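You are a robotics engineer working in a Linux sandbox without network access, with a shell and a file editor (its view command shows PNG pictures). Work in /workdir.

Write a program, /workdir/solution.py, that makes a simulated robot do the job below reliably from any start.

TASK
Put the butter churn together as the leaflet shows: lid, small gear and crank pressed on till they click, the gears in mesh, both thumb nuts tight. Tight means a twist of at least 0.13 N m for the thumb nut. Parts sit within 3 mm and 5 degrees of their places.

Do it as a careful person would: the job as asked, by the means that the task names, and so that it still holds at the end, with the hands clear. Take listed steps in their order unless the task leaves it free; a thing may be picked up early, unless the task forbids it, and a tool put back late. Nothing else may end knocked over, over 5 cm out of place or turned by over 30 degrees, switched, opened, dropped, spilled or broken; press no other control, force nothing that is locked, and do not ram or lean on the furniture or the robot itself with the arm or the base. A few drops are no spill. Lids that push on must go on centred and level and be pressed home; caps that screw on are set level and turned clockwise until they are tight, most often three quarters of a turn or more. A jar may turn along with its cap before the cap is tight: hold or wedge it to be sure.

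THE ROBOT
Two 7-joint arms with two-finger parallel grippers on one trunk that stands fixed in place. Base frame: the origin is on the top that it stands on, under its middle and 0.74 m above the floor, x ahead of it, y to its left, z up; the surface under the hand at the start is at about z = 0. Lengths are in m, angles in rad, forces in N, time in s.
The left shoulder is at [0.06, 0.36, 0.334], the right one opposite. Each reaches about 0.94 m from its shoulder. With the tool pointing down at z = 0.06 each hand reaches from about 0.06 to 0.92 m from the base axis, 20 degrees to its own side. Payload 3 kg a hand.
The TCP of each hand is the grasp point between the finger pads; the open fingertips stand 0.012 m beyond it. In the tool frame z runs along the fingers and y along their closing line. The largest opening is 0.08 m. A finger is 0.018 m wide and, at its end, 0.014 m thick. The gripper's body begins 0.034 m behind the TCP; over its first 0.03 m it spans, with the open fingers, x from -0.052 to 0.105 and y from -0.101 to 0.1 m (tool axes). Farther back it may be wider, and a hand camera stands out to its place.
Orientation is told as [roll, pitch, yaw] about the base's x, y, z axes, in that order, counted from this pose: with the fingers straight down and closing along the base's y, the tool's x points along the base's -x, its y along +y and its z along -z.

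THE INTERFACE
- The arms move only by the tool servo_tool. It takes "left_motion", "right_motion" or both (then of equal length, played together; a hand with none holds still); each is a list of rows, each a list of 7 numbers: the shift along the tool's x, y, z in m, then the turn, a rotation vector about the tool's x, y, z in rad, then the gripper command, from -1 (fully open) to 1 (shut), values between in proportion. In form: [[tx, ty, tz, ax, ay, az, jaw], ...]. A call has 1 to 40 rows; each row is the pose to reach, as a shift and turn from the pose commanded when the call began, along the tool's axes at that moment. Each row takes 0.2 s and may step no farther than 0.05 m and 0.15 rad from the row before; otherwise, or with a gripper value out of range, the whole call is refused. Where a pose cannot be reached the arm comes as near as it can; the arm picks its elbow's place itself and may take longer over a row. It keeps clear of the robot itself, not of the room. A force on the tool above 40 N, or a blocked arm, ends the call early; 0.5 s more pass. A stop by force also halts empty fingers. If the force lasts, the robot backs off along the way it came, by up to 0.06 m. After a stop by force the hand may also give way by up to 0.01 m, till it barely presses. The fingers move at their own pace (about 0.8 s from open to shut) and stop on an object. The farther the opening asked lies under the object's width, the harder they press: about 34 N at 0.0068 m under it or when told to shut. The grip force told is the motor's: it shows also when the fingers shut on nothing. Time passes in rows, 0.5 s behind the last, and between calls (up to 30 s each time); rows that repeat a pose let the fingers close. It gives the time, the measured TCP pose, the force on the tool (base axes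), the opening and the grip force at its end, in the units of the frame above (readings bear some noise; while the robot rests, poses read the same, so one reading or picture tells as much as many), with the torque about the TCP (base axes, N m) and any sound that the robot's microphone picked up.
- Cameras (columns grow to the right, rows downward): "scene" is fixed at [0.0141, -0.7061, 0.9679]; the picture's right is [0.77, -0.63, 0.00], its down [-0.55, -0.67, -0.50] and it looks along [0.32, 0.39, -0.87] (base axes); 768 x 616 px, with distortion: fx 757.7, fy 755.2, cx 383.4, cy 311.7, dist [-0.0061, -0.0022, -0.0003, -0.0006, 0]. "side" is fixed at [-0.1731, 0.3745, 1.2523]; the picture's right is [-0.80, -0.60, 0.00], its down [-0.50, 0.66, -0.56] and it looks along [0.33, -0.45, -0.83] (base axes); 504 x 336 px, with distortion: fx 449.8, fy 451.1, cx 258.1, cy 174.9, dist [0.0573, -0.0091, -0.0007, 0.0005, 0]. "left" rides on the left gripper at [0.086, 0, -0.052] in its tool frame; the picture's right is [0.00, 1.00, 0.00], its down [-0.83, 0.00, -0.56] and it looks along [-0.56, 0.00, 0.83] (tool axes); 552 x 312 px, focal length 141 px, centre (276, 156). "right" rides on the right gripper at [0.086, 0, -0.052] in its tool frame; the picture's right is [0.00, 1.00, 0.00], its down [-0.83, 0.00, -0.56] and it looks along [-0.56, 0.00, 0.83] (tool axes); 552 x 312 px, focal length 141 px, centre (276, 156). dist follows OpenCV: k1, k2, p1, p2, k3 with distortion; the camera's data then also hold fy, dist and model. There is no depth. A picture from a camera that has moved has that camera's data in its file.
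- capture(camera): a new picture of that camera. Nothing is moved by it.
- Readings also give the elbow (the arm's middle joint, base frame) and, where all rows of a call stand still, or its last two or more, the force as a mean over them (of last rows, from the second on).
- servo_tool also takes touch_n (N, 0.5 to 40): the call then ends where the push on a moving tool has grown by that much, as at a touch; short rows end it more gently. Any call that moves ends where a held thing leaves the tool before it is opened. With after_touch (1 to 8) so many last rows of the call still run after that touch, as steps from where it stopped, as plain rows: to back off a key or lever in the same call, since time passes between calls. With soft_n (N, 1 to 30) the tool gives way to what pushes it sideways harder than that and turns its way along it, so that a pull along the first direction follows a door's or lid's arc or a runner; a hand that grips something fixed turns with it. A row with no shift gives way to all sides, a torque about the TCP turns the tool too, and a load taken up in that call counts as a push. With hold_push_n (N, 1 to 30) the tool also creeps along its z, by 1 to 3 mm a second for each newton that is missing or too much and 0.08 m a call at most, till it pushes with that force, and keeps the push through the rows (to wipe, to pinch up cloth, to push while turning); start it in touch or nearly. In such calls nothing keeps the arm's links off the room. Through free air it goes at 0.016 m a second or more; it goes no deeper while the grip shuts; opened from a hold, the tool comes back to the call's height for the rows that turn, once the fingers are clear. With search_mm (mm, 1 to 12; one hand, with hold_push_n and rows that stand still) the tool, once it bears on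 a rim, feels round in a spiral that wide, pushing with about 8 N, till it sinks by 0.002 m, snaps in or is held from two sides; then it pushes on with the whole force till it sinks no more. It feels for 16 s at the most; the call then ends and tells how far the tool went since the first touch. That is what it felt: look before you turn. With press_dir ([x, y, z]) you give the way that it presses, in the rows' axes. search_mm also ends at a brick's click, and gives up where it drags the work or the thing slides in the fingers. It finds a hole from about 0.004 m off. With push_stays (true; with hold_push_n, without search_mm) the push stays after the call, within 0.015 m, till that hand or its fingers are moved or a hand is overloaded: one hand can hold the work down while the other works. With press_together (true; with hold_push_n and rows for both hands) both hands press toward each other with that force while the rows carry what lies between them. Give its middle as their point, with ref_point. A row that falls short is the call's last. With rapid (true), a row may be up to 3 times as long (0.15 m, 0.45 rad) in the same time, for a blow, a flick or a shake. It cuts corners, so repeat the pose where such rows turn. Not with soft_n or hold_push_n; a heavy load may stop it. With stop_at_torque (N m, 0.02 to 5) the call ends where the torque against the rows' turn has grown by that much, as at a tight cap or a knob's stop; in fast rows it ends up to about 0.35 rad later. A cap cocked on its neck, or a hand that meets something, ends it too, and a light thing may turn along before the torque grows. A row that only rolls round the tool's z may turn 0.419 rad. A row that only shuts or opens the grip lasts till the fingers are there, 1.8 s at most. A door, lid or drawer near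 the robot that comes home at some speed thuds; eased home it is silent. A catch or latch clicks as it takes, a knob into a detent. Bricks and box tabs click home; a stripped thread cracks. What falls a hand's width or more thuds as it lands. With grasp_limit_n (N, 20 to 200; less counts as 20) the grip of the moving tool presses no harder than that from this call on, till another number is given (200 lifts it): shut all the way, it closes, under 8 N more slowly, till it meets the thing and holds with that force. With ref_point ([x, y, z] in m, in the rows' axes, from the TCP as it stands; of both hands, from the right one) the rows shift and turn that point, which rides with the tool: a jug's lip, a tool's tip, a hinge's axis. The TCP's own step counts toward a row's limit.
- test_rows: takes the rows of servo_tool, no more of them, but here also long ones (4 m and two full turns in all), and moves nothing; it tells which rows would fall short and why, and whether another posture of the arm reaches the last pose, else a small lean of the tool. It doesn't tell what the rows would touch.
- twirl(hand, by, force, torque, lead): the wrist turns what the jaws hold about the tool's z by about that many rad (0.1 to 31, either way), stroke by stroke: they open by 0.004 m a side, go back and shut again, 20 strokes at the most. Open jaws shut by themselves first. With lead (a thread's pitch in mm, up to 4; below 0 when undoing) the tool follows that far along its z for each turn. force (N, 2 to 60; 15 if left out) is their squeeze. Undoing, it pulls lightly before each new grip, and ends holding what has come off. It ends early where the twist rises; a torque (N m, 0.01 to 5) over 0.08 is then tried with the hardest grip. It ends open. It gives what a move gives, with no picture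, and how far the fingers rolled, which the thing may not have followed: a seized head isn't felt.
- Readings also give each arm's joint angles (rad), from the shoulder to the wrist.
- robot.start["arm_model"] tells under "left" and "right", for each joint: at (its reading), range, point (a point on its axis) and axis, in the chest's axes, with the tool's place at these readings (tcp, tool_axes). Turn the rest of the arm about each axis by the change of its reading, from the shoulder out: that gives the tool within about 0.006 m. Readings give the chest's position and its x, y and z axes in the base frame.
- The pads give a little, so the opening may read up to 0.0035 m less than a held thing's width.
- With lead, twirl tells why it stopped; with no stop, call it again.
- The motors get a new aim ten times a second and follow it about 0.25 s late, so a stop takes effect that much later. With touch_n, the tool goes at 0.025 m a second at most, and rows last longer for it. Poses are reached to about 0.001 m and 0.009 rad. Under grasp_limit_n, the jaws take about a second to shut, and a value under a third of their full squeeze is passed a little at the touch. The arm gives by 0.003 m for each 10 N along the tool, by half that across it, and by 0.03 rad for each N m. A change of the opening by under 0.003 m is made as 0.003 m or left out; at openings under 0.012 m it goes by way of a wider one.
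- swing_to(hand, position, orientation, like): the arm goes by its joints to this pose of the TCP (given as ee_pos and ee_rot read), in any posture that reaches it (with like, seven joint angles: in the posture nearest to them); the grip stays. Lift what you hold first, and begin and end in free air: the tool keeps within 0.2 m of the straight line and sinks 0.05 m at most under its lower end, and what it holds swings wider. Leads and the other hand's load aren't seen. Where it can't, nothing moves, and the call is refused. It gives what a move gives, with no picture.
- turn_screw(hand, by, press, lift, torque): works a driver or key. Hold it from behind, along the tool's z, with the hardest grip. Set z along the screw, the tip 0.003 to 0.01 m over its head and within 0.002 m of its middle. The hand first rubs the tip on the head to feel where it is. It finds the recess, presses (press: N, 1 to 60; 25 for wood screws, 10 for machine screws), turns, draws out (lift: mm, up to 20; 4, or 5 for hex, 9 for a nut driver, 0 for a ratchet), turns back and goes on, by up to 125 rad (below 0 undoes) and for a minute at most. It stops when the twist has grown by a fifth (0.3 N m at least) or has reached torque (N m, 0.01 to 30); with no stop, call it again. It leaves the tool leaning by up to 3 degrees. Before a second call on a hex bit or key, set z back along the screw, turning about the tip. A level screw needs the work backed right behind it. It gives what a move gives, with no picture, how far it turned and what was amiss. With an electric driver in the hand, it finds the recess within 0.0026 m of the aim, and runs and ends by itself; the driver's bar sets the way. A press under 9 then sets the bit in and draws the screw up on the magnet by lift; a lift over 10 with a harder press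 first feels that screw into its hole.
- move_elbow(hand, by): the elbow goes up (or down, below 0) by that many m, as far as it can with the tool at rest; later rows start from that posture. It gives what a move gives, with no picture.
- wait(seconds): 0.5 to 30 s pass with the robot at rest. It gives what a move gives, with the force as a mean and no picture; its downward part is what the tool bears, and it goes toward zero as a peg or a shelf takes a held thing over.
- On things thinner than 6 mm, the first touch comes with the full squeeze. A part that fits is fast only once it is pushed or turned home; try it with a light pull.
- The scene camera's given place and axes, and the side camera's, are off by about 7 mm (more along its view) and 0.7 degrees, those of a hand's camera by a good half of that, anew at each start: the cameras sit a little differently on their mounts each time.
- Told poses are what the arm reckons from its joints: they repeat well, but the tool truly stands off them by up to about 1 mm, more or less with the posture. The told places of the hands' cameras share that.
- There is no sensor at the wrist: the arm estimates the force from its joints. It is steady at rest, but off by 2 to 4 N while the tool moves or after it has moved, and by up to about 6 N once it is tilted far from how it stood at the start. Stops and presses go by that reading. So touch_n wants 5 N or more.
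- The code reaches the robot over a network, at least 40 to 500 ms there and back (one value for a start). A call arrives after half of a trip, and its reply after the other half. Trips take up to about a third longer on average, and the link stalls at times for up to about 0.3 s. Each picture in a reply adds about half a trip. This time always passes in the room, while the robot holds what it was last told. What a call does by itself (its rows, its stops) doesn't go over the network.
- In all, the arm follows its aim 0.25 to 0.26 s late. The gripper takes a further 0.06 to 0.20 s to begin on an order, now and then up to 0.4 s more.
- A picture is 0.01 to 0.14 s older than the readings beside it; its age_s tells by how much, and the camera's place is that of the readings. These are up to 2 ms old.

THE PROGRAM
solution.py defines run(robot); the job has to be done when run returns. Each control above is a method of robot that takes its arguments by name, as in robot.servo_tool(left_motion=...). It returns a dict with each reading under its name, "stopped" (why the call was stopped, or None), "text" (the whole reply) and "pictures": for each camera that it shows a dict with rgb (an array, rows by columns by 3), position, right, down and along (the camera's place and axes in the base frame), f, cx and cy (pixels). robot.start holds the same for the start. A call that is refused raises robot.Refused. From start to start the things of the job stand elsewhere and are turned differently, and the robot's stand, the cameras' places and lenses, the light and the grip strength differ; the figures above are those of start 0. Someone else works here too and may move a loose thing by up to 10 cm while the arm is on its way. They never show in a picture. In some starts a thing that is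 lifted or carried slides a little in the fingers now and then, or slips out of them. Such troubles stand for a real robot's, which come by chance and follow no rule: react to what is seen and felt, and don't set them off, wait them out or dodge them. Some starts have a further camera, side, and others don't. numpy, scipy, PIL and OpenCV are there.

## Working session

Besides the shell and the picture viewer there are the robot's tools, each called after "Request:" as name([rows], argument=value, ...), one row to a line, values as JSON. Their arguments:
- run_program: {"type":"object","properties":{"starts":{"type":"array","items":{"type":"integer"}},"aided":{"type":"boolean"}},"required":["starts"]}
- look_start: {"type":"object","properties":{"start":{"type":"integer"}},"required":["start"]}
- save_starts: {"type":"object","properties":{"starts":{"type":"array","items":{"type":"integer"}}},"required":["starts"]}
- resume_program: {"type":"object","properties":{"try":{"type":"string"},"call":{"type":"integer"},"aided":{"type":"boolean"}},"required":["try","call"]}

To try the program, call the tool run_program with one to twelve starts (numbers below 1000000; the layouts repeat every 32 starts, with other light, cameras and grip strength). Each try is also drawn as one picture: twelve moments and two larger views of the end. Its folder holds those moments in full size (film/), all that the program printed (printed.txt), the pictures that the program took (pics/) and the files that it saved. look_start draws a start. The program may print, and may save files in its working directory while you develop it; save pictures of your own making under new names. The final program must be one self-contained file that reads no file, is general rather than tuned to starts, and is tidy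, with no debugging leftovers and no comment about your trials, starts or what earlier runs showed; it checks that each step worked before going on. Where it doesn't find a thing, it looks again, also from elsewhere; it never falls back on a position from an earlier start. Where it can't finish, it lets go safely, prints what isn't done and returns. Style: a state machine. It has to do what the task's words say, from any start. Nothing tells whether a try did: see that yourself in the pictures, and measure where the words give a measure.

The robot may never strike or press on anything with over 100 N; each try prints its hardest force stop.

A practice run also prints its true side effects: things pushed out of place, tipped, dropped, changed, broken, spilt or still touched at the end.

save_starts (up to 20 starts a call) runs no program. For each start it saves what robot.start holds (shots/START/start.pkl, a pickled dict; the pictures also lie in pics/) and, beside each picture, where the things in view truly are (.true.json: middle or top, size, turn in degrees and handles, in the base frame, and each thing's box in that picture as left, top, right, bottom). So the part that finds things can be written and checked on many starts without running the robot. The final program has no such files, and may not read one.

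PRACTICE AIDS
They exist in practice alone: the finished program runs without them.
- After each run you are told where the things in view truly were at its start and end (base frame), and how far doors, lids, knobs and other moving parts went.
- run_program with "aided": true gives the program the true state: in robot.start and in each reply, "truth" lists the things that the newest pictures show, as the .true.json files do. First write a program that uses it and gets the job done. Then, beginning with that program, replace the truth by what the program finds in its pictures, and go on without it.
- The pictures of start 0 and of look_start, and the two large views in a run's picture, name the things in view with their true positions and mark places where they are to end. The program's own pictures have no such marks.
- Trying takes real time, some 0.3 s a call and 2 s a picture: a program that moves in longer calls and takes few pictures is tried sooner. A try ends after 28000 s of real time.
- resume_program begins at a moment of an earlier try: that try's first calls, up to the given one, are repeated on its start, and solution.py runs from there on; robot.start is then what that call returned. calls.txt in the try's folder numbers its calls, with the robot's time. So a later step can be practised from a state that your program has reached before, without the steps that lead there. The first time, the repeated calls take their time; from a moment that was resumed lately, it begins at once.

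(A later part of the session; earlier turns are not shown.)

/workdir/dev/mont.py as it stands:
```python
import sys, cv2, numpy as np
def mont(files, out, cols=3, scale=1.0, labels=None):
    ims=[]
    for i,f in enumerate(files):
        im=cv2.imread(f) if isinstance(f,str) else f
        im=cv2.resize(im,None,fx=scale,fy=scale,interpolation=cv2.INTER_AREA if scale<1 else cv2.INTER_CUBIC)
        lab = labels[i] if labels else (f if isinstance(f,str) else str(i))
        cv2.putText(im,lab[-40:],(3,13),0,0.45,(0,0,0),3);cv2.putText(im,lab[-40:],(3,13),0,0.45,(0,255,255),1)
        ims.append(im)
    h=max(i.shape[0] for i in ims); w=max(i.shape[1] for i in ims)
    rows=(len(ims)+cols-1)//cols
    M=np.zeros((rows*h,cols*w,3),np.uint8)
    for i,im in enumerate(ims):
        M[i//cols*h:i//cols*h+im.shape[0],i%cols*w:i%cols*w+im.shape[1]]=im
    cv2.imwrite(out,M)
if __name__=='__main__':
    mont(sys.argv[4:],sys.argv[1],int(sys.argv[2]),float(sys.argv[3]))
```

View /workdir/dev/m.png

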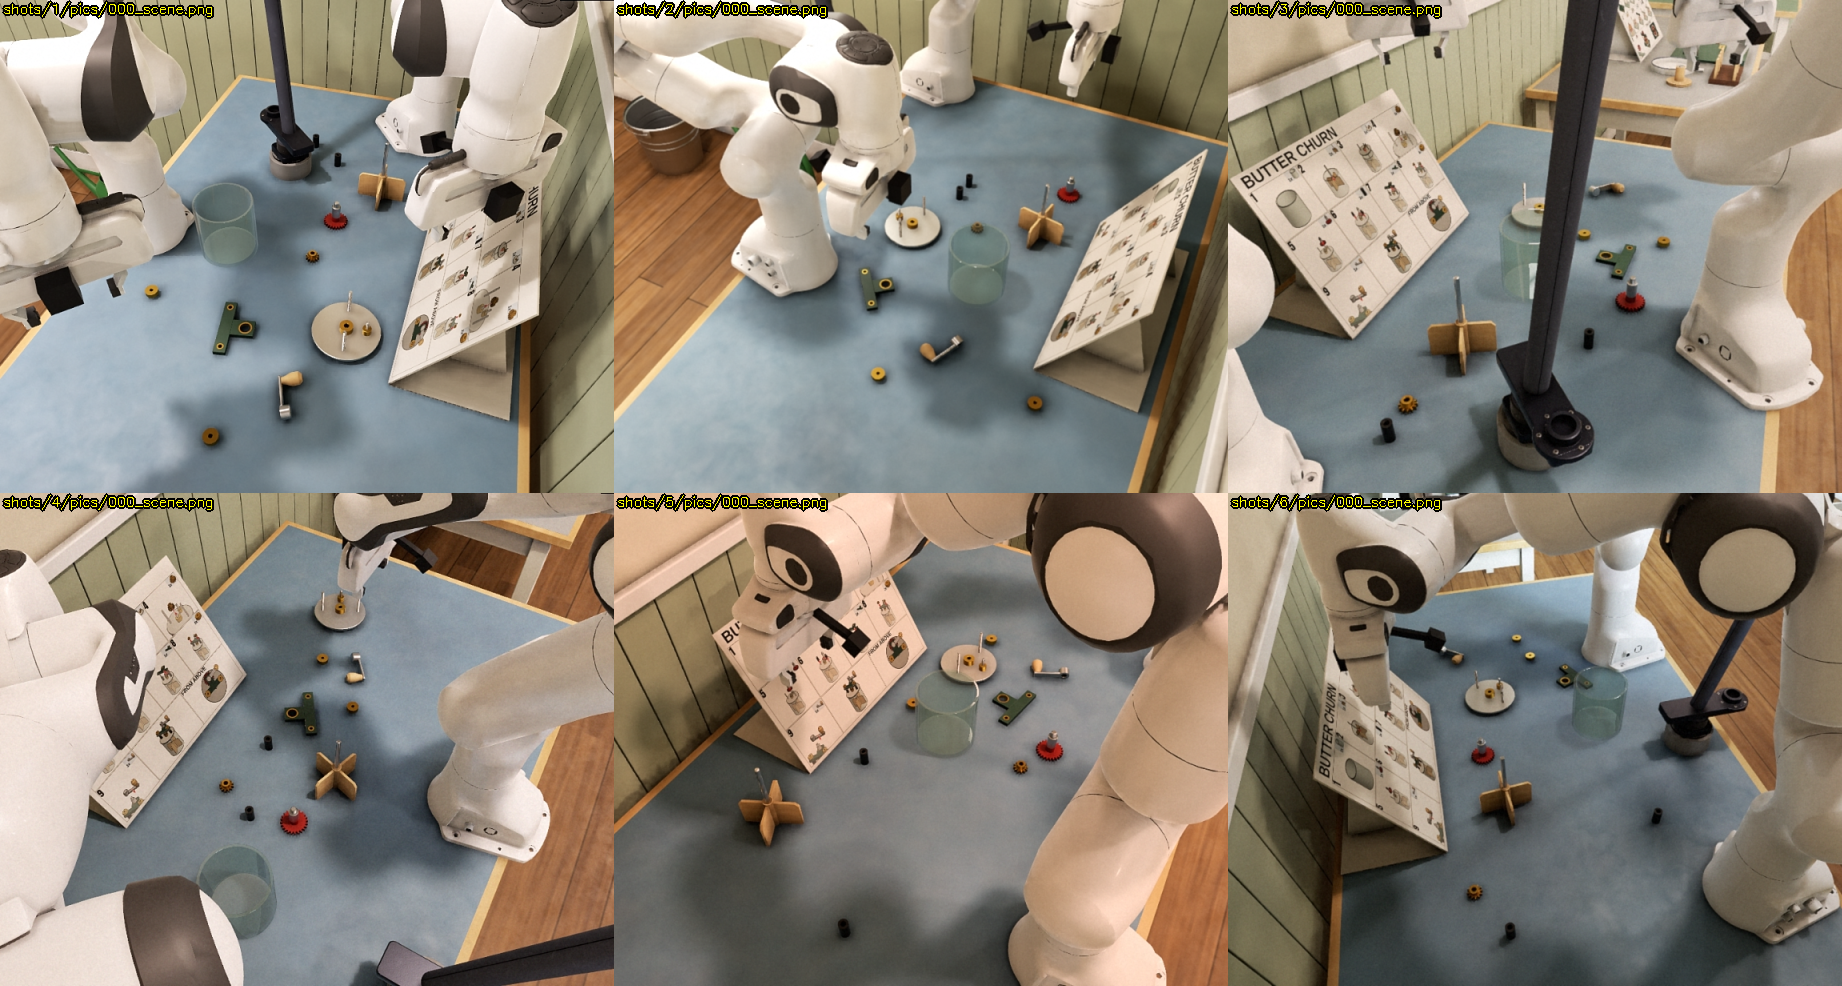

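```bash
cd /workdir; cat > dev/truth.py <<'E'
import json,glob,pickle,numpy as np
def truth(s):
    T={}
    for f in sorted(glob.glob(f'/workdir/shots/{s}/pics/*.true.json')):
        for t in json.load(open(f))['things']:
            T[(t['name'],tuple(t['centre']))]=t
    return [T[k] for k in sorted(T)]
def start(s): return pickle.load(open(f'/workdir/shots/{s}/start.pkl','rb'))
E
python3 - <<'E'
import sys; sys.path.insert(0,'dev')
from truth import *
import collections
D=collections.defaultdict(list)
for s in range(32):
    for t in truth(s):
        D[t['name']].append((s,t))
for n,L in D.items():
    print(n)
    c=collections.Counter((tuple(t['size']),t['tilt'],tuple(t['foot_top_z']),t['centre'][2]) for s,t in L)
    for k,v in c.most_common(): print('    ',k,v)
    print('    yaws',[int(t['yaw']) for s,t in L][:32])
    print('    keys',set(k for s,t in L for k in t))
for s in range(32):
    st=start(s); print(s, st['chest position'], st['arm_model']['left']['point'][0], st['left_ee_rot'], st['right_ee_rot'], st['pictures']['scene']['f'], st['pictures']['scene']['rgb'].shape, st['pictures']['left']['f'], st['pictures']['right']['f'],st['pictures']['left']['rgb'].shape, st['pictures']['side']['position'], st['pictures']['side']['f'])
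E
```

```text
black sleeve
     ((0.016, 0.015, 0.032), 0, (0.0, 0.032), 0.016) 64
    yaws [110, 138, 121, -65, -109, -50, -10, 65, 74, -31, 116, 23, 152, 43, -144, 170, -111, -23, 131, 45, -54, 6, -125, 84, 57, -102, 88, -51, -57, 33, -113, -118]
    keys {'name', 'box', 'yaw', 'size', 'centre', 'foot_top_z', 'tilt'}
butter churn crank
     ((0.078, 0.022, 0.039), 81, (-0.004, 0.028), 0.012) 32
    yaws [96, 158, -116, -82, 129, 24, 143, 87, 46, -89, 104, -175, 157, -21, -179, -104, -107, -142, 144, -42, 12, -93, 65, -4, -88, 7, -164, 12, 56, -141, -148, 176]
    keys {'name', 'box', 'yaw', 'size', 'centre', 'foot_top_z', 'tilt'}
butter churn jar
     ((0.116, 0.116, 0.125), 0, (0.0, 0.125), 0.063) 32
    yaws [158, 160, -91, 37, 24, -89, -36, 150, -16, 172, -132, -53, -100, -134, -111, -21, 174, -164, 33, 6, 38, 41, 96, -67, -127, -30, 157, 118, -173, 122, -69, 141]
    keys {'name', 'box', 'yaw', 'size', 'centre', 'foot_top_z', 'tilt'}
butter churn leaflet
     ((0.42, 0.193, 0.265), 0, (0.0, 0.265), 0.133) 32
    yaws [-89, -47, -90, -44, -88, -91, -90, -44, -88, -89, -89, -87, -89, -45, -90, -90, -90, -91, -45, -88, -43, -42, -39, -87, -90, -90, -44, -89, -89, -44, -48, -91]
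    keys {'name', 'box', 'yaw', 'size', 'centre', 'foot_top_z', 'tilt'}
butter churn lid
     ((0.122, 0.122, 0.068), 0, (0.0, 0.068), 0.034) 32
    yaws [-101, -38, 79, -151, -154, 82, 127, 46, -176, 4, -95, -84, 96, 122, -83, 92, -146, -98, 170, -85, 61, 137, 141, 100, 157, -29, 130, -17, -61, -86, -72, -175]
    keys {'name', 'box', 'yaw', 'size', 'centre', 'foot_top_z', 'tilt'}
gear bridge
     ((0.108, 0.063, 0.009), 0, (0.0, 0.009), 0.005) 32
    yaws [-81, -34, -51, -45, -56, -100, -65, -51, -89, -90, -94, -69, -86, -43, -57, -106, -98, -79, -69, -80, -13, -65, -44, -88, -97, -108, -52, -70, -66, -55, -42, -74]
    keys {'name', 'box', 'yaw', 'size', 'centre', 'foot_top_z', 'tilt'}
large gear
     ((0.051, 0.051, 0.057), 0, (0.0, 0.057), 0.029) 32
    yaws [67, 47, -143, 54, 169, -126, 93, -115, 34, -174, -24, 65, 64, 139, 109, 83, 84, 108, -30, -98, -129, -51, -59, -38, -129, 115, 20, -27, 149, 43, 161, 156]
    keys {'name', 'box', 'yaw', 'size', 'centre', 'foot_top_z', 'tilt'}
maple paddle
     ((0.103, 0.103, 0.148), 0, (0.0, 0.148), 0.074) 32
    yaws [70, -134, -100, -18, 73, 27, 94, -132, 88, -91, -2, -78, 13, -134, -29, -75, 34, 111, -48, -176, -57, 35, -69, 161, 144, 144, 56, 34, 115, -46, 158, -109]
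    keys {'name', 'box', 'yaw', 'size', 'centre', 'foot_top_z', 'tilt'}
small gear
     ((0.027, 0.027, 0.016), 0, (0.0, 0.016), 0.008) 32
    yaws [104, -163, 160, -46, 54, -179, 149, -90, 15, -101, -142, -26, 156, 38, 44, 100, 137, -88, -5, -58, 51, -148, -141, 28, 59, -135, 1, 20, 114, -95, -67, 89]
    keys {'name', 'box', 'yaw', 'size', 'centre', 'foot_top_z', 'tilt'}
thumb nut
     ((0.025, 0.025, 0.013), 0, (0.0, 0.013), 0.007) 64
    yaws [94, 161, -78, 75, -142, 58, -167, 25, -84, -1, 11, -111, 134, 121, 47, 92, -159, 54, -128, -50, -57, -9, 85, -98, -154, 60, -165, -89, -109, -32, -61, -64]
    keys {'name', 'box', 'yaw', 'size', 'centre', 'foot_top_z', 'tilt'}
0 [0.0, -0.0001, 0.334] [0.06, 0.36, 0.0] [0.0, 0.0, 0.0] [0.0, -0.002, -0.002] 757.7 (616, 768, 3) 141.3 141.3 (312, 552, 3) [-0.1731  0.3745  1.2523] 449.8
1 [0.0001, -0.0, 0.3339] [0.06, 0.36, 0.0] [0.0, 0.0, 0.0] [0.0, 0.0, 0.0] 628.9 (616, 768, 3) 141.3 141.3 (312, 552, 3) [-0.3595  0.0738  0.8124] 317.9
2 [-0.0, 0.0001, 0.3341] [0.06, 0.36, 0.0] [0.0, 0.0, 0.0] [0.0, 0.0, 0.0] 821.3 (616, 768, 3) 141.3 141.3 (312, 552, 3) [-0.0596 -1.2217  0.8527] 456.7
3 [-0.0001, -0.0, 0.3341] [0.06, 0.36, 0.0] [0.0, 0.0, 0.002] [0.0, -0.002, 0.0] 707.0 (616, 768, 3) 141.3 141.3 (312, 552, 3) [ 0.7955 -0.5067  0.8529] 367.4
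4 [0.0001, -0.0, 0.334] [0.06, 0.36, 0.0] [0.0, 0.0, 0.0] [0.0, 0.0, 0.0] 694.7 (616, 768, 3) 141.3 141.3 (312, 552, 3) [-0.2154 -0.9282  0.7306] 456.7
5 [-0.0, -0.0002, 0.3338] [0.06, 0.36, 0.0] [0.0, 0.0, 0.0] [0.0, 0.0, -0.002] 713.9 (616, 768, 3) 141.3 141.3 (312, 552, 3) [-0.1409 -0.2857  0.8736] 456.7
6 [-0.0001, 0.0, 0.334] [0.06, 0.36, 0.0] [0.0, 0.0, 0.0] [0.0, 0.0, 0.0] 602.6 (616, 768, 3) 141.3 141.3 (312, 552, 3) [ 0.0364 -0.7962  0.7775] 402.4
7 [0.0, -0.0, 0.334] [0.06, 0.36, 0.0] [0.0, 0.0, 0.0] [0.0, 0.0, 0.002] 626.2 (616, 768, 3) 141.3 141.3 (312, 552, 3) [ 0.4856 -1.0399  1.1933] 456.7
8 [-0.0, -0.0, 0.3339] [0.06, 0.36, 0.0] [0.0, -0.002, -0.002] [0.0, -0.002, 0.0] 821.3 (616, 768, 3) 141.3 141.3 (312, 552, 3) [-0.1437  0.2207  0.9204] 450.3
9 [-0.0001, 0.0002, 0.334] [0.06, 0.36, 0.0] [0.0, 0.0, 0.0] [0.0, 0.0, 0.0] 651.5 (616, 768, 3) 141.3 141.3 (312, 552, 3) [ 0.6933 -0.836   0.7859] 328.1
10 [-0.0, 0.0001, 0.3339] [0.06, 0.36, 0.0] [0.0, 0.0, 0.0] [0.002, 0.0, 0.0] 673.6 (616, 768, 3) 141.3 141.3 (312, 552, 3) [0.3006 0.4688 0.847 ] 456.7
11 [0.0, 0.0001, 0.3339] [0.06, 0.36, 0.0] [0.0, 0.0, 0.0] [0.0, 0.0, 0.0] 649.8 (616, 768, 3) 141.3 141.3 (312, 552, 3) [-0.0295 -0.8303  0.8051] 420.4
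12 [-0.0001, 0.0001, 0.3341] [0.06, 0.36, 0.0] [0.0, 0.0, 0.0] [0.0, 0.002, -0.002] 740.0 (616, 768, 3) 141.3 141.3 (312, 552, 3) [0.493  0.7556 0.7639] 363.9
13 [0.0, -0.0002, 0.3342] [0.06, 0.36, 0.0] [0.0, -0.002, 0.0] [0.0, 0.0, 0.002] 707.0 (616, 768, 3) 141.3 141.3 (312, 552, 3) [ 0.2997 -1.1419  1.1975] 456.7
14 [0.0002, 0.0001, 0.3341] [0.06, 0.36, 0.0] [0.0, 0.0, 0.0] [0.0, 0.0, 0.0] 650.9 (616, 768, 3) 141.3 141.3 (312, 552, 3) [ 0.7063 -0.6594  0.8704] 328.0
15 [0.0, -0.0002, 0.334] [0.06, 0.36, 0.0] [0.0, -0.002, 0.0] [0.0, 0.0, 0.0] 680.3 (616, 768, 3) 141.3 141.3 (312, 552, 3) [0.3637 0.5207 0.7928] 443.7
16 [0.0001, -0.0, 0.334] [0.06, 0.36, 0.0] [-0.002, 0.0, 0.0] [0.0, 0.0, 0.0] 821.3 (616, 768, 3) 141.3 141.3 (312, 552, 3) [-0.1564 -0.9705  0.3815] 454.0
17 [-0.0001, 0.0001, 0.3338] [0.06, 0.36, 0.0] [0.0, 0.0, 0.002] [0.0, 0.0, 0.0] 597.3 (616, 768, 3) 141.3 141.3 (312, 552, 3) [-0.0082 -1.0495  0.3458] 451.9
18 [0.0001, -0.0001, 0.334] [0.06, 0.36, 0.0] [-0.002, -0.002, 0.0] [0.0, 0.0, 0.003] 709.1 (616, 768, 3) 141.3 141.3 (312, 552, 3) [ 0.7967 -1.5968  1.0576] 456.7
19 [-0.0001, 0.0001, 0.334] [0.06, 0.36, 0.0] [0.0, -0.002, 0.0] [0.0, 0.0, 0.002] 571.3 (616, 768, 3) 141.3 141.3 (312, 552, 3) [-0.0519 -0.0379  1.0519] 436.7
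20 [-0.0, -0.0001, 0.3341] [0.06, 0.36, 0.0] [0.0, 0.0, 0.002] [0.0, 0.002, -0.002] 636.1 (616, 768, 3) 141.3 141.3 (312, 552, 3) [ 0.1703 -0.3501  1.101 ] 456.7
21 [-0.0001, 0.0001, 0.3341] [0.06, 0.36, 0.0] [0.0, 0.0, 0.002] [0.0, 0.0, 0.0] 679.9 (616, 768, 3) 141.3 141.3 (312, 552, 3) [-0.034  -0.243   1.0108] 443.8
22 [0.0, -0.0001, 0.334] [0.06, 0.36, 0.0] [0.002, 0.0, -0.002] [0.0, 0.0, 0.0] 821.3 (616, 768, 3) 141.3 141.3 (312, 552, 3) [ 0.962  -0.3678  0.8514] 357.1
23 [-0.0001, 0.0002, 0.3341] [0.06, 0.36, 0.0] [0.0, 0.0, 0.0] [-0.003, 0.003, 0.002] 693.7 (616, 768, 3) 141.3 141.3 (312, 552, 3) [0.4221 0.6279 0.6631] 331.0
24 [0.0, 0.0001, 0.3342] [0.06, 0.36, 0.0] [0.0, 0.0, 0.0] [0.0, 0.0, 0.0] 687.0 (616, 768, 3) 141.3 141.3 (312, 552, 3) [-0.0558 -0.8812  0.6323] 385.6
25 [0.0001, 0.0001, 0.3339] [0.06, 0.36, 0.0] [0.0, -0.002, 0.0] [0.0, 0.0, 0.0] 678.9 (616, 768, 3) 141.3 141.3 (312, 552, 3) [-0.6499 -1.5803  0.8479] 456.7
26 [-0.0002, -0.0002, 0.334] [0.06, 0.36, 0.0] [0.0, 0.0, 0.0] [0.0, 0.0, 0.002] 647.2 (616, 768, 3) 141.3 141.3 (312, 552, 3) [ 1.29   -0.7296  0.957 ] 452.3
27 [0.0001, -0.0001, 0.3338] [0.06, 0.36, 0.0] [0.0, -0.002, 0.0] [0.0, 0.0, -0.002] 800.6 (616, 768, 3) 141.3 141.3 (312, 552, 3) [ 0.7263 -0.5564  0.9271] 367.8
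28 [0.0001, -0.0002, 0.3339] [0.06, 0.36, 0.0] [0.0, 0.0, 0.0] [0.0, 0.0, 0.0] 821.3 (616, 768, 3) 141.3 141.3 (312, 552, 3) [0.0216 0.7332 0.8607] 382.6
29 [-0.0, 0.0, 0.3341] [0.06, 0.36, 0.0] [0.0, 0.0, 0.0] [0.0, 0.0, 0.0] 728.6 (616, 768, 3) 141.3 141.3 (312, 552, 3) [-0.1284  0.3235  0.8693] 342.9
30 [-0.0, 0.0, 0.3341] [0.06, 0.36, 0.0] [0.0, 0.0, 0.0] [0.0, 0.0, 0.0] 644.7 (616, 768, 3) 141.3 141.3 (312, 552, 3) [ 0.3747 -1.4197  1.3927] 456.7
31 [0.0001, 0.0001, 0.3339] [0.06, 0.36, 0.0] [0.0, -0.002, 0.0] [0.0, 0.0, 0.0] 732.3 (616, 768, 3) 141.3 141.3 (312, 552, 3) [ 0.0942 -1.0809  0.6441] 394.8
```

```bash
cd /workdir; python3 - <<'E'
import sys; sys.path.insert(0,'dev')
from mont import mont
for k in range(4):
    mont([f'shots/{s}/pics/000_scene.png' for s in range(7+6*k,13+6*k)],f'dev/m{k}.png',3,0.8)
E
```

```text
(no output)
```

View /workdir/dev/m0.png

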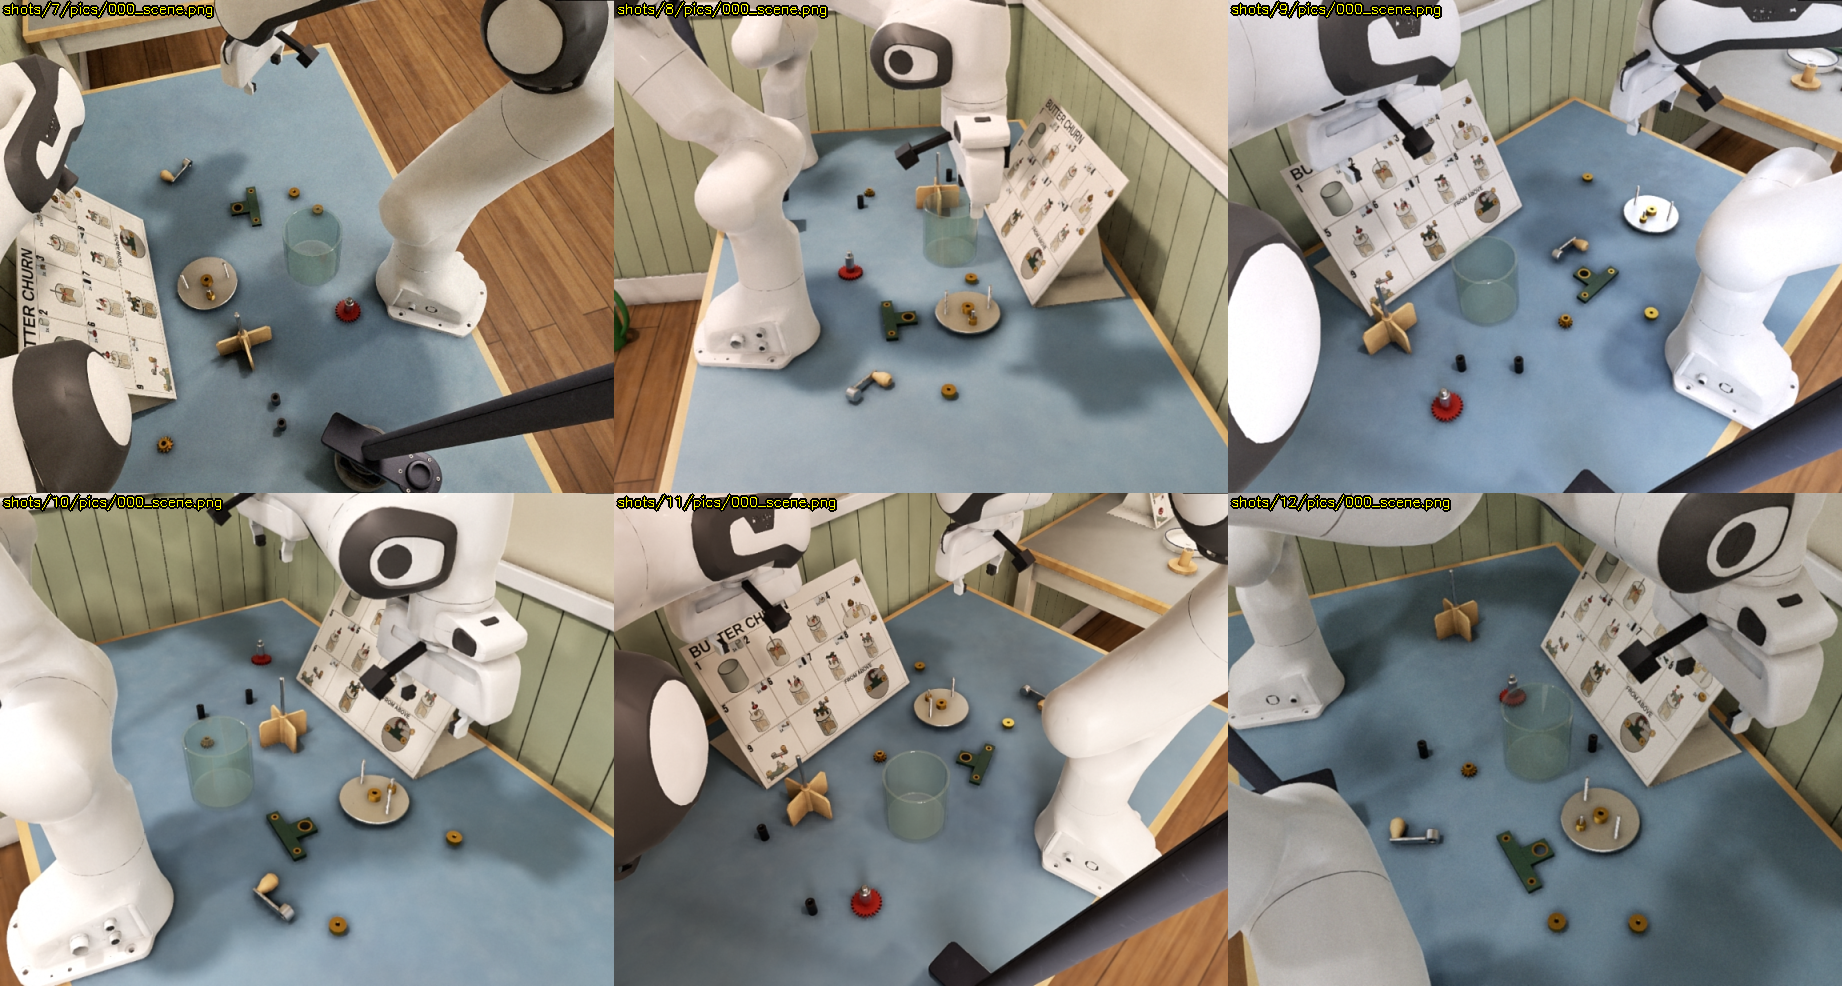

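```bash
cd /workdir; python3 - <<'E'
import cv2, numpy as np
im=cv2.imread('shots/3/pics/000_scene.png')
cv2.imwrite('dev/a.png',cv2.resize(im[100:440,0:320],None,fx=4,fy=4,interpolation=cv2.INTER_CUBIC))
E
```

```text
(no output)
```

View /workdir/dev/a.png

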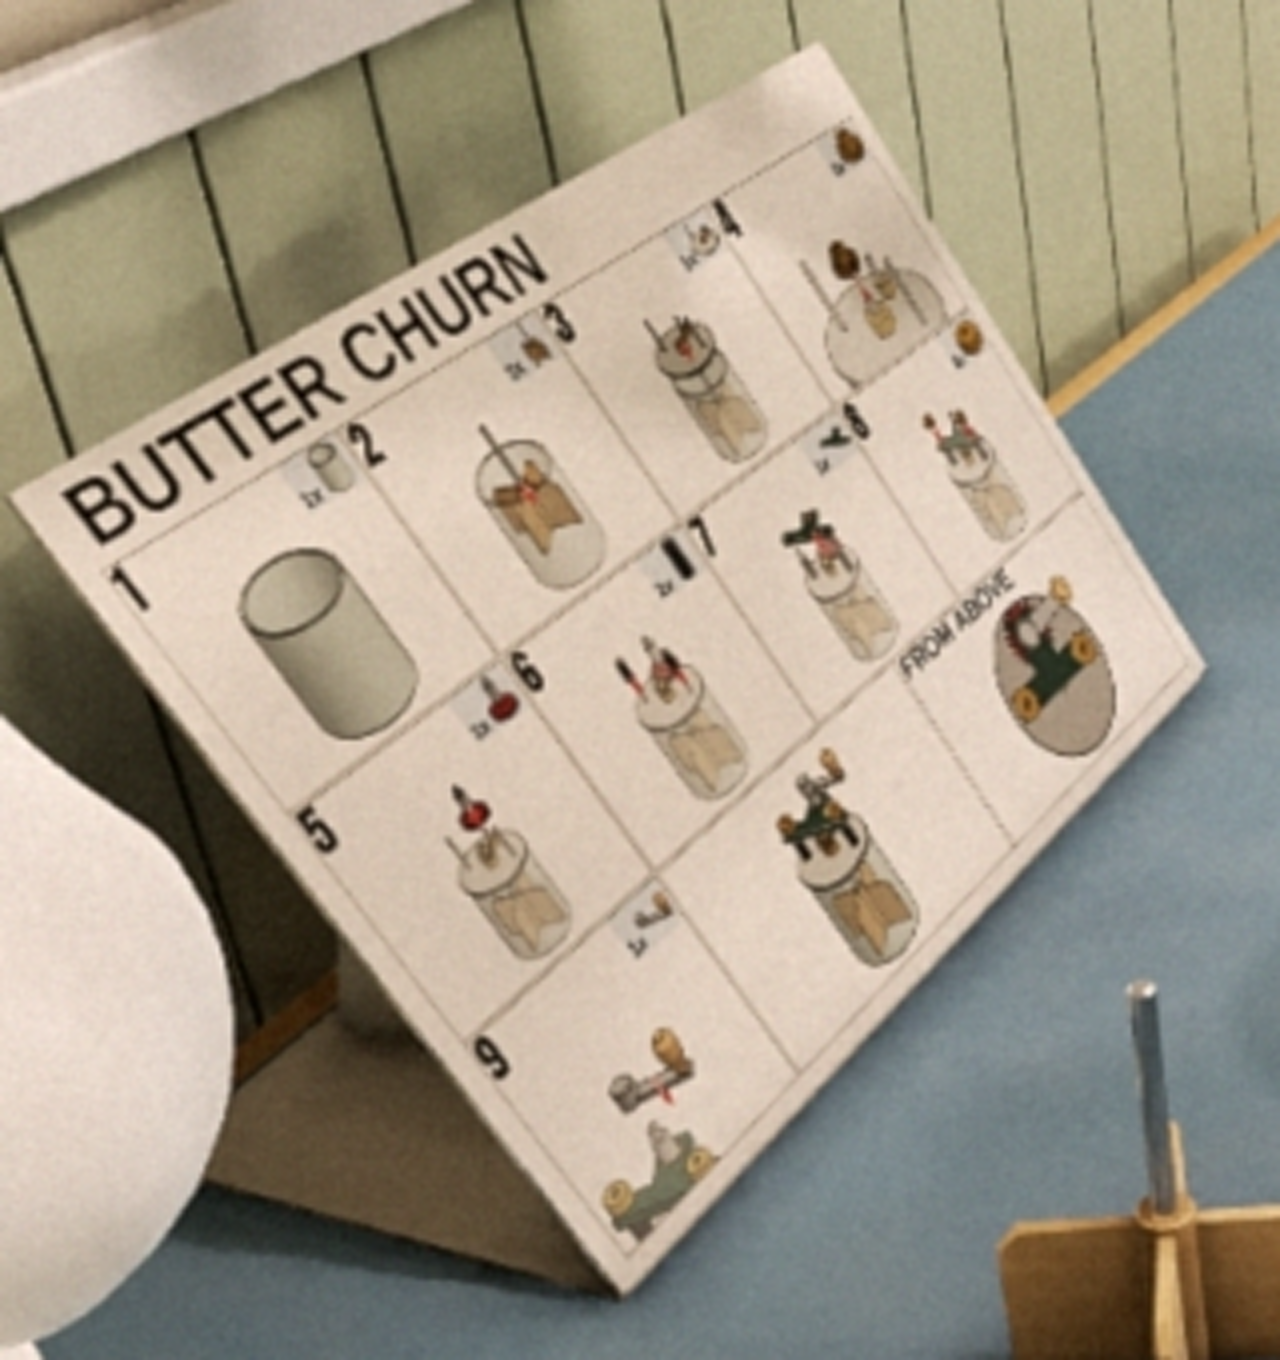

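```bash
cd /workdir; cat > dev/lib0.py <<'E'
import numpy as np, cv2, pickle, time
from scipy.spatial.transform import Rotation as Rot
R0=np.diag([-1.,1.,-1.])
def rpy(r=0,p=0,y=0): return Rot.from_euler('xyz',[r,p,y]).as_matrix()@R0
def torpy(R): return Rot.from_matrix(R@R0.T).as_euler('xyz')
class Arm:
    def __init__(s,robot,name,st):
        s.robot=robot; s.n=name; s.jaw=-1.0; s.take(st); s.p=s.mp.copy(); s.R=s.mR.copy()
    def take(s,r):
        s.last=r; n=s.n
        s.mp=np.array(r[n+'_ee_pos']); s.mR=rpy(*r[n+'_ee_rot']); s.F=np.array(r[n+'_wrist_force']); s.M=np.array(r[n+'_moment'])
        s.gap=r[n+'_finger_gap']; s.gf=r[n+'_grip_force']; s.q=np.array(r[n+'_joint angles'])
    def rows(s,p,R,jaw,step=0.04,ang=0.13,hold=0):
        d=s.R.T@(p-s.p); w=Rot.from_matrix(s.R.T@R).as_rotvec()
        n=max(1,int(np.ceil(max(np.linalg.norm(d)/step,np.linalg.norm(w)/ang))))
        rows=[[*(d*k/n),*(w*k/n),jaw] for k in range(1,n+1)]
        return [[float(x) for x in r] for r in rows+[rows[-1]]*hold]
    def go(s,p=None,R=None,jaw=None,step=0.04,ang=0.13,hold=0,**kw):
        p=s.p if p is None else np.array(p,float); R=s.R if R is None else R
        if jaw is not None: s.jaw=jaw
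        rows=s.rows(p,R,s.jaw,step,ang,hold)
        if len(rows)>40:
            w=Rot.from_matrix(s.R.T@R).as_rotvec()
            s.go((s.p+p)/2,s.R@Rot.from_rotvec(w/2).as_matrix(),None,step,ang,0,**kw)
            return s.go(p,R,None,step,ang,hold,**kw)
        r=s.robot.servo_tool(**{s.n+'_motion':rows},**kw)
        s.take(r)
        if r['stopped'] or kw.get('hold_push_n'):
            s.p=s.mp.copy(); s.R=s.mR.copy()
        else: s.p=p.copy(); s.R=R.copy()
        return r
    def show(s,tag=''):
        print(f"{tag} t={s.last['t']} {s.n} p={np.round(s.mp,4)} err={np.round((s.mp-s.p)*1000,1)} rpy={np.round(torpy(s.mR),3)} F={s.F} M={s.M} gap={s.gap} gf={s.gf} q={s.q} stop={s.last['stopped']}")
E
cat > dev/ex1.py <<'E'
def run(robot):
    st=robot.start
    T={}
    for t in st['truth']['things'] if isinstance(st['truth'],dict) else st['truth']: T.setdefault(t['name'],[]).append(t)
    print(type(st['truth']),T.keys())
    L=Arm(robot,'left',st); Rr=Arm(robot,'right',st)
    r=L.go([0.45,0.3,0.4],rpy()); L.show(); print(r['text']); print({k:type(v) for k,v in r.items()}); print(r['pictures'].keys())
    lf=T['butter churn leaflet'][0]; c=np.array(lf['centre']); yw=np.radians(lf['yaw']+90)
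    fw=np.array([np.cos(yw),np.sin(yw),0]); lt=np.array([-np.sin(yw),np.cos(yw),0])
    bot=c-fw*0.0965; bot[2]=0
    up=fw*0.193+np.array([0,0,0.265]); ln=np.linalg.norm(up); up/=ln
    nrm=np.cross(lt,up); nrm*=np.sign(nrm[2])
    R=rpy(0,-0.6,yw)
    Rr.go([0.4,-0.3,0.4],R); Rr.show()
    for v in (0.30,0.22,0.15):
        for u in (0.15,0.05,-0.05,-0.15):
            p=bot+up*v+lt*u+nrm*0.05
            Rr.go(p,R); Rr.show()
            r=robot.capture(camera='right')
    print(r['text'])
    robot.capture(camera='scene')
    Rr.go([0.4,-0.4,0.4],rpy())
    robot.capture(camera='scene')
E
cat dev/lib0.py dev/ex1.py > solution.py
```

```text
(no output)
```

Request:
run_program(starts=[0], aided=true)

```text
start 0: the program ran to its end; ended at 32 s after 29 calls; force stops 0; side effects: none; picture: runs/003_start0/film.png
truly, at the start (base frame, m): butter churn jar middle [0.231, -0.254, 0.063], turned 158.0 degrees; maple paddle middle [0.492, -0.096, 0.074], turned 70.0 degrees; large gear middle [0.193, 0.073, 0.029], turned 67.0 degrees; gear bridge middle [0.324, -0.418, 0.005], turned -81.0 degrees; black sleeve middle [0.442, -0.193, 0.016], turned 138.0 degrees; black sleeve middle [0.367, 0.088, 0.016], turned 110.0 degrees; butter churn lid middle [0.479, -0.311, 0.034], turned -101.0 degrees; small gear middle [0.272, 0.155, 0.008], turned 104.0 degrees; thumb nut middle [0.529, -0.48, 0.007], turned 94.0 degrees; thumb nut middle [0.539, -0.596, 0.007], turned 161.0 degrees; butter churn crank middle [0.226, -0.581, 0.012], turned 96.0 degrees; butter churn leaflet middle [0.686, -0.265, 0.133], turned -89.0 degrees
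truly, at the end (base frame, m): butter churn jar middle [0.231, -0.254, 0.063], turned 158.0 degrees; maple paddle middle [0.492, -0.096, 0.074], turned 70.0 degrees; large gear middle [0.193, 0.073, 0.029], turned 67.0 degrees; gear bridge middle [0.324, -0.418, 0.005], turned -81.0 degrees; black sleeve middle [0.442, -0.193, 0.016], turned 138.0 degrees; black sleeve middle [0.367, 0.088, 0.016], turned 110.0 degrees; butter churn lid middle [0.479, -0.311, 0.034], turned -101.0 degrees; small gear middle [0.272, 0.155, 0.008], turned 104.0 degrees; thumb nut middle [0.529, -0.48, 0.007], turned 94.0 degrees; thumb nut middle [0.539, -0.596, 0.007], turned 161.0 degrees; butter churn crank middle [0.226, -0.581, 0.012], turned 96.0 degrees; butter churn leaflet middle [0.686, -0.267, 0.133], turned -89.0 degrees
] err=[0.1 0.4 0.5] rpy=[-0.002 -0.597  0.018] F=[-1.7 -1.6 -1.3] M=[-0.26 -0.16 -0.03] gap=0.0801 gf=0.0 q=[-0.415  0.522  0.86   1.873 -1.147  0.574  1.141] stop=None
 t=9.3 right p=[ 0.7248 -0.2138  0.2731] err=[-0.   0.5  1.2] rpy=[ 0.002 -0.601  0.019] F=[-1.7  0.1 -1.2] M=[-0.23 -0.22 -0.05] gap=0.0801 gf=0.0 q=[-0.648  0.447  0.892  1.998 -1.086  0.429  0.986] stop=None
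 t=11.4 right p=[ 0.7266 -0.3139  0.2721] err=[0.  0.4 0.2] rpy=[ 0.    -0.599  0.02 ] F=[-1.5 -0.8 -0.7] M=[-0.1  -0.08 -0.05] gap=0.0801 gf=0.1 q=[-0.885  0.442  0.949  2.059 -1.021  0.342  0.785] stop=None
 t=12.7 right p=[ 0.728  -0.414   0.2718] err=[-0.3  0.3 -0.1] rpy=[ 0.002 -0.599  0.02 ] F=[-0.7 -1.  -0.5] M=[-0.25 -0.05 -0.1 ] gap=0.0801 gf=0.0 q=[-1.1    0.497  1.011  2.061 -0.934  0.311  0.536] stop=None
 t=15.7 right p=[ 0.6755 -0.1159  0.2071] err=[-0.5 -0.7 -0.2] rpy=[ 0.    -0.599  0.02 ] F=[-0.8 -1.4 -2. ] M=[-0.18 -0.14  0.03] gap=0.0801 gf=0.0 q=[-0.389  0.503  0.787  2.028 -1.37   0.471  1.4  ] stop=None
 t=17.8 right p=[ 0.6773 -0.2146  0.2077] err=[-0.4  0.5  0.4] rpy=[ 0.    -0.599  0.02 ] F=[-0.8 -1.7 -1.5] M=[-0.06 -0.12 -0.06] gap=0.0801 gf=0.1 q=[-0.585  0.428  0.771  2.133 -1.368  0.314  1.286] stop=None
 t=19.1 right p=[ 0.6795 -0.3143  0.2076] err=[0.  0.8 0.3] rpy=[ 0.002 -0.599  0.02 ] F=[-0.2 -0.3 -1.2] M=[-0.2   0.05 -0.09] gap=0.0801 gf=0.0 q=[-0.747  0.394  0.723  2.187 -1.299  0.171  1.082] stop=None
 t=20.4 right p=[ 0.6811 -0.4144  0.2069] err=[-0.1  0.7 -0.4] rpy=[ 0.002 -0.599  0.021] F=[-0.8 -1.9 -1.4] M=[-0.12 -0.08  0.  ] gap=0.0801 gf=0.0 q=[-0.972  0.438  0.77   2.197 -1.161  0.106  0.768] stop=None
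 t=23.5 right p=[ 0.6345 -0.1173  0.1506] err=[-0.3 -1.4 -0.1] rpy=[ 0.    -0.599  0.02 ] F=[-1.1 -0.7 -1. ] M=[-0.17 -0.07 -0.1 ] gap=0.0801 gf=0.1 q=[-0.347  0.527  0.73   2.115 -1.621  0.445  1.665] stop=None
 t=25.6 right p=[ 0.6365 -0.2154  0.151 ] err=[-0.   0.5  0.3] rpy=[ 0.    -0.599  0.02 ] F=[-1.9 -0.4 -0.3] M=[-0.26 -0.02 -0.12] gap=0.0801 gf=0.1 q=[-0.513  0.452  0.675  2.197 -1.712  0.283  1.634] stop=None
 t=26.9 right p=[ 0.6384 -0.3153  0.1505] err=[ 0.1  0.5 -0.2] rpy=[ 0.002 -0.599  0.02 ] F=[-1.  -1.7 -1.9] M=[-0.08 -0.16 -0.07] gap=0.0801 gf=0.0 q=[-0.644  0.428  0.583  2.208 -1.805  0.122  1.574] stop=None
 t=28.2 right p=[ 0.6401 -0.4151  0.1504] err=[ 0.1  0.7 -0.3] rpy=[ 0.002 -0.599  0.021] F=[-1.6 -0.9 -1.8] M=[-0.11 -0.22 -0.13] gap=0.0801 gf=0.1 q=[-0.744  0.445  0.466  2.173 -1.784 -0.026  1.396] stop=None
taken
```

```bash
cd /workdir; ls -R runs/003_start0 | head -90; head -30 runs/003_start0/printed.txt; cat runs/003_start0/calls.txt | head -8
```

```text
runs/003_start0:
calls.txt
film
film.png
pics
printed.txt
solution.py

runs/003_start0/film:
00_0s.png
01_8s.png
02_8s.png
03_16s.png
04_16s.png
05_24s.png
06_24s.png
07_28s.png
08_28s.png
09_32s.png
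10_32s.png
11_32s.png

runs/003_start0/pics:
000_left.json
000_left.png
000_right.json
000_right.png
000_scene.json
000_scene.png
000_side.json
000_side.png
005_right.json
005_right.png
007_right.json
007_right.png
009_right.json
009_right.png
011_right.json
011_right.png
014_right.json
014_right.png
016_right.json
016_right.png
018_right.json
018_right.png
020_right.json
020_right.png
023_right.json
023_right.png
025_right.json
025_right.png
027_right.json
027_right.png
029_right.json
029_right.png
030_scene.json
030_scene.png
032_scene.json
032_scene.png
<class 'list'> dict_keys(['butter churn jar', 'maple paddle', 'large gear', 'gear bridge', 'black sleeve', 'butter churn lid', 'small gear', 'thumb nut', 'butter churn crank', 'butter churn leaflet'])
 t=2.8 left p=[0.4502 0.3005 0.4   ] err=[0.2 0.5 0. ] rpy=[-0.002 -0.001 -0.002] F=[2.2 1.3 0.7] M=[ 0.04  0.06 -0.19] gap=0.0801 gf=0.1 q=[ 0.302 -0.52  -0.129  2.407 -0.065  1.25   0.209] stop=None
t: 2.8
left_ee_pos: [0.4502, 0.3005, 0.4]
left_ee_rot: [-0.002, -0.001, -0.002]
left_wrist_force: [2.2, 1.3, 0.7]
left_moment: [0.04, 0.06, -0.19]
left_finger_gap: 0.0801
left_grip_force: 0.1
left_joint angles: [0.302, -0.52, -0.129, 2.407, -0.065, 1.25, 0.209]
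left_elbow: [-0.019, 0.3958, 0.649]
right_ee_pos: [0.4516, -0.4736, 0.3865]
right_ee_rot: [0.0, -0.002, -0.002]
right_wrist_force: [-0.3, -0.1, 0.3]
right_moment: [0.01, -0.08, -0.03]
right_finger_gap: 0.0801
right_grip_force: 0.0
right_joint angles: [-0.284, -0.468, 0.002, 2.403, 0.002, 1.204, -0.283]
right_elbow: [-0.0062, -0.3411, 0.6529]
left joints allow a turn about the tool's z of: [4.712, -2.967]
chest position: [0.0, -0.0001, 0.334]
chest axes: [[1.0, 0.0001, 0.0], [-0.0001, 1.0, 0.0], [0.0, 0.0, 1.0]]
{'stopped': <class 'NoneType'>, 'text': <class 'str'>, 't': <class 'float'>, 'left_ee_pos': <class 'list'>, 'left_ee_rot': <class 'list'>, 'left_wrist_force': <class 'list'>, 'left_moment': <class 'list'>, 'left_finger_gap': <class 'float'>, 'left_grip_force': <class 'float'>, 'left_joint angles': <class 'list'>, 'left_elbow': <class 'list'>, 'right_ee_pos': <class 'list'>, 'right_ee_rot': <class 'list'>, 'right_wrist_force': <class 'list'>, 'right_moment': <class 'list'>, 'right_finger_gap': <class 'float'>, 'right_grip_force': <class 'float'>, 'right_joint angles': <class 'list'>, 'right_elbow': <class 'list'>, "left joints allow a turn about the tool's z of": <class 'list'>, 'chest position': <class 'list'>, 'chest axes': <class 'list'>, 'truth': <class 'list'>, 'pictures': <class 'dict'>}
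dict_keys([])
 t=4.4 right p=[ 0.3998 -0.3001  0.3998] err=[-0.2 -0.1 -0.2] rpy=[-0.005 -0.602  0.016] F=[-1.2 -2.3 -0.3] M=[-0.06 -0.06 -0.01] gap=0.0801 gf=0.0 q=[-4.400e-02 -1.082e+00  2.670e-01  2.934e+00  2.390e-01  6.820e-01
  2.000e-03] stop=None
 t=8.0 right p=[ 0.7232 -0.1139  0.2724] err=[0.1 0.4 0.5] rpy=[-0.002 -0.597  0.018] F=[-1.7 -1.6 -1.3] M=[-0.26 -0.16 -0.03] gap=0.0801 gf=0.0 q=[-0.415  0.522  0.86   1.873 -1.147  0.574  1.141] stop=None
 t=9.3 right p=[ 0.7248 -0.2138  0.2731] err=[-0.   0.5  1.2] rpy=[ 0.002 -0.601  0.019] F=[-1.7  0.1 -1.2] M=[-0.23 -0.22 -0.05] gap=0.0801 gf=0.0 q=[-0.648  0.447  0.892  1.998 -1.086  0.429  0.986] stop=None
 t=11.4 right p=[ 0.7266 -0.3139  0.2721] err=[0.  0.4 0.2] rpy=[ 0.    -0.599  0.02 ] F=[-1.5 -0.8 -0.7] M=[-0.1  -0.08 -0.05] gap=0.0801 gf=0.1 q=[-0.885  0.442  0.949  2.059 -1.021  0.342  0.785] stop=None
 t=12.7 right p=[ 0.728  -0.414   0.2718] err=[-0.3  0.3 -0.1] rpy=[ 0.002 -0.599  0.02 ] F=[-0.7 -1.  -0.5] M=[-0.25 -0.05 -0.1 ] gap=0.0801 gf=0.0 q=[-1.1    0.497  1.011  2.061 -0.934  0.311  0.536] stop=None
1 2.8 s servo_tool
2 4.4 s servo_tool
3 8.0 s servo_tool
4 8.1 s capture
5 9.3 s servo_tool
6 9.4 s capture
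7 11.4 s servo_tool
8 11.4 s capture
```

```bash
cd /workdir; cat > dev/cam.py <<'E'
import json, cv2, numpy as np
def load(path):
    c=json.load(open(path[:-4]+'.json'))
    c={k:(np.array(v) if isinstance(v,list) else v) for k,v in c.items()}
    c['rgb']=cv2.imread(path)[:,:,::-1].copy()
    return c
def proj(c,P):
    d=np.asarray(P)-c['position']
    z=d@c['along']; x=d@c['right']/z; y=d@c['down']/z
    if 'dist' in c:
        k1,k2,p1,p2,k3=c['dist']; r2=x*x+y*y; g=1+r2*(k1+r2*(k2+r2*k3))
        x,y=x*g+2*p1*x*y+p2*(r2+2*x*x), y*g+p1*(r2+2*y*y)+2*p2*x*y
    return np.stack([c['cx']+c['f']*x,c['cy']+c.get('fy',c['f'])*y],-1)
def rectify(c,o,u,v,n,m,res):
    a,b=np.meshgrid((np.arange(n)-n/2)*res,(np.arange(m)-m/2)*res)
    P=np.asarray(o)+a[...,None]*np.asarray(u)+b[...,None]*np.asarray(v)
    uv=(proj(c,P)-0.5).astype(np.float32)
    return cv2.remap(c['rgb'],uv[...,0],uv[...,1],cv2.INTER_CUBIC)
E
python3 - <<'E'
import sys; sys.path.insert(0,'dev')
from cam import *; from mont import mont
import glob
yw=np.radians(1); fw=np.array([np.cos(yw),np.sin(yw),0]); lt=np.array([-np.sin(yw),np.cos(yw),0])
bot=np.array([0.686,-0.265,0])-fw*0.0965
up=fw*0.193+np.array([0,0,0.265]); up/=np.linalg.norm(up); nrm=np.cross(lt,up); nrm*=np.sign(nrm[2])
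ims=[]
for f in sorted(glob.glob('runs/003_start0/pics/*_right.png'))[1:]:
    c=load(f); o=c['position']-nrm*((c['position']-bot)@nrm)+up*0.03
    ims.append(rectify(c,o,-lt,-up,480,480,0.00028)[:,:,::-1].copy())
mont(ims,'dev/a.png',4,1)
E
```

```text
(no output)
```

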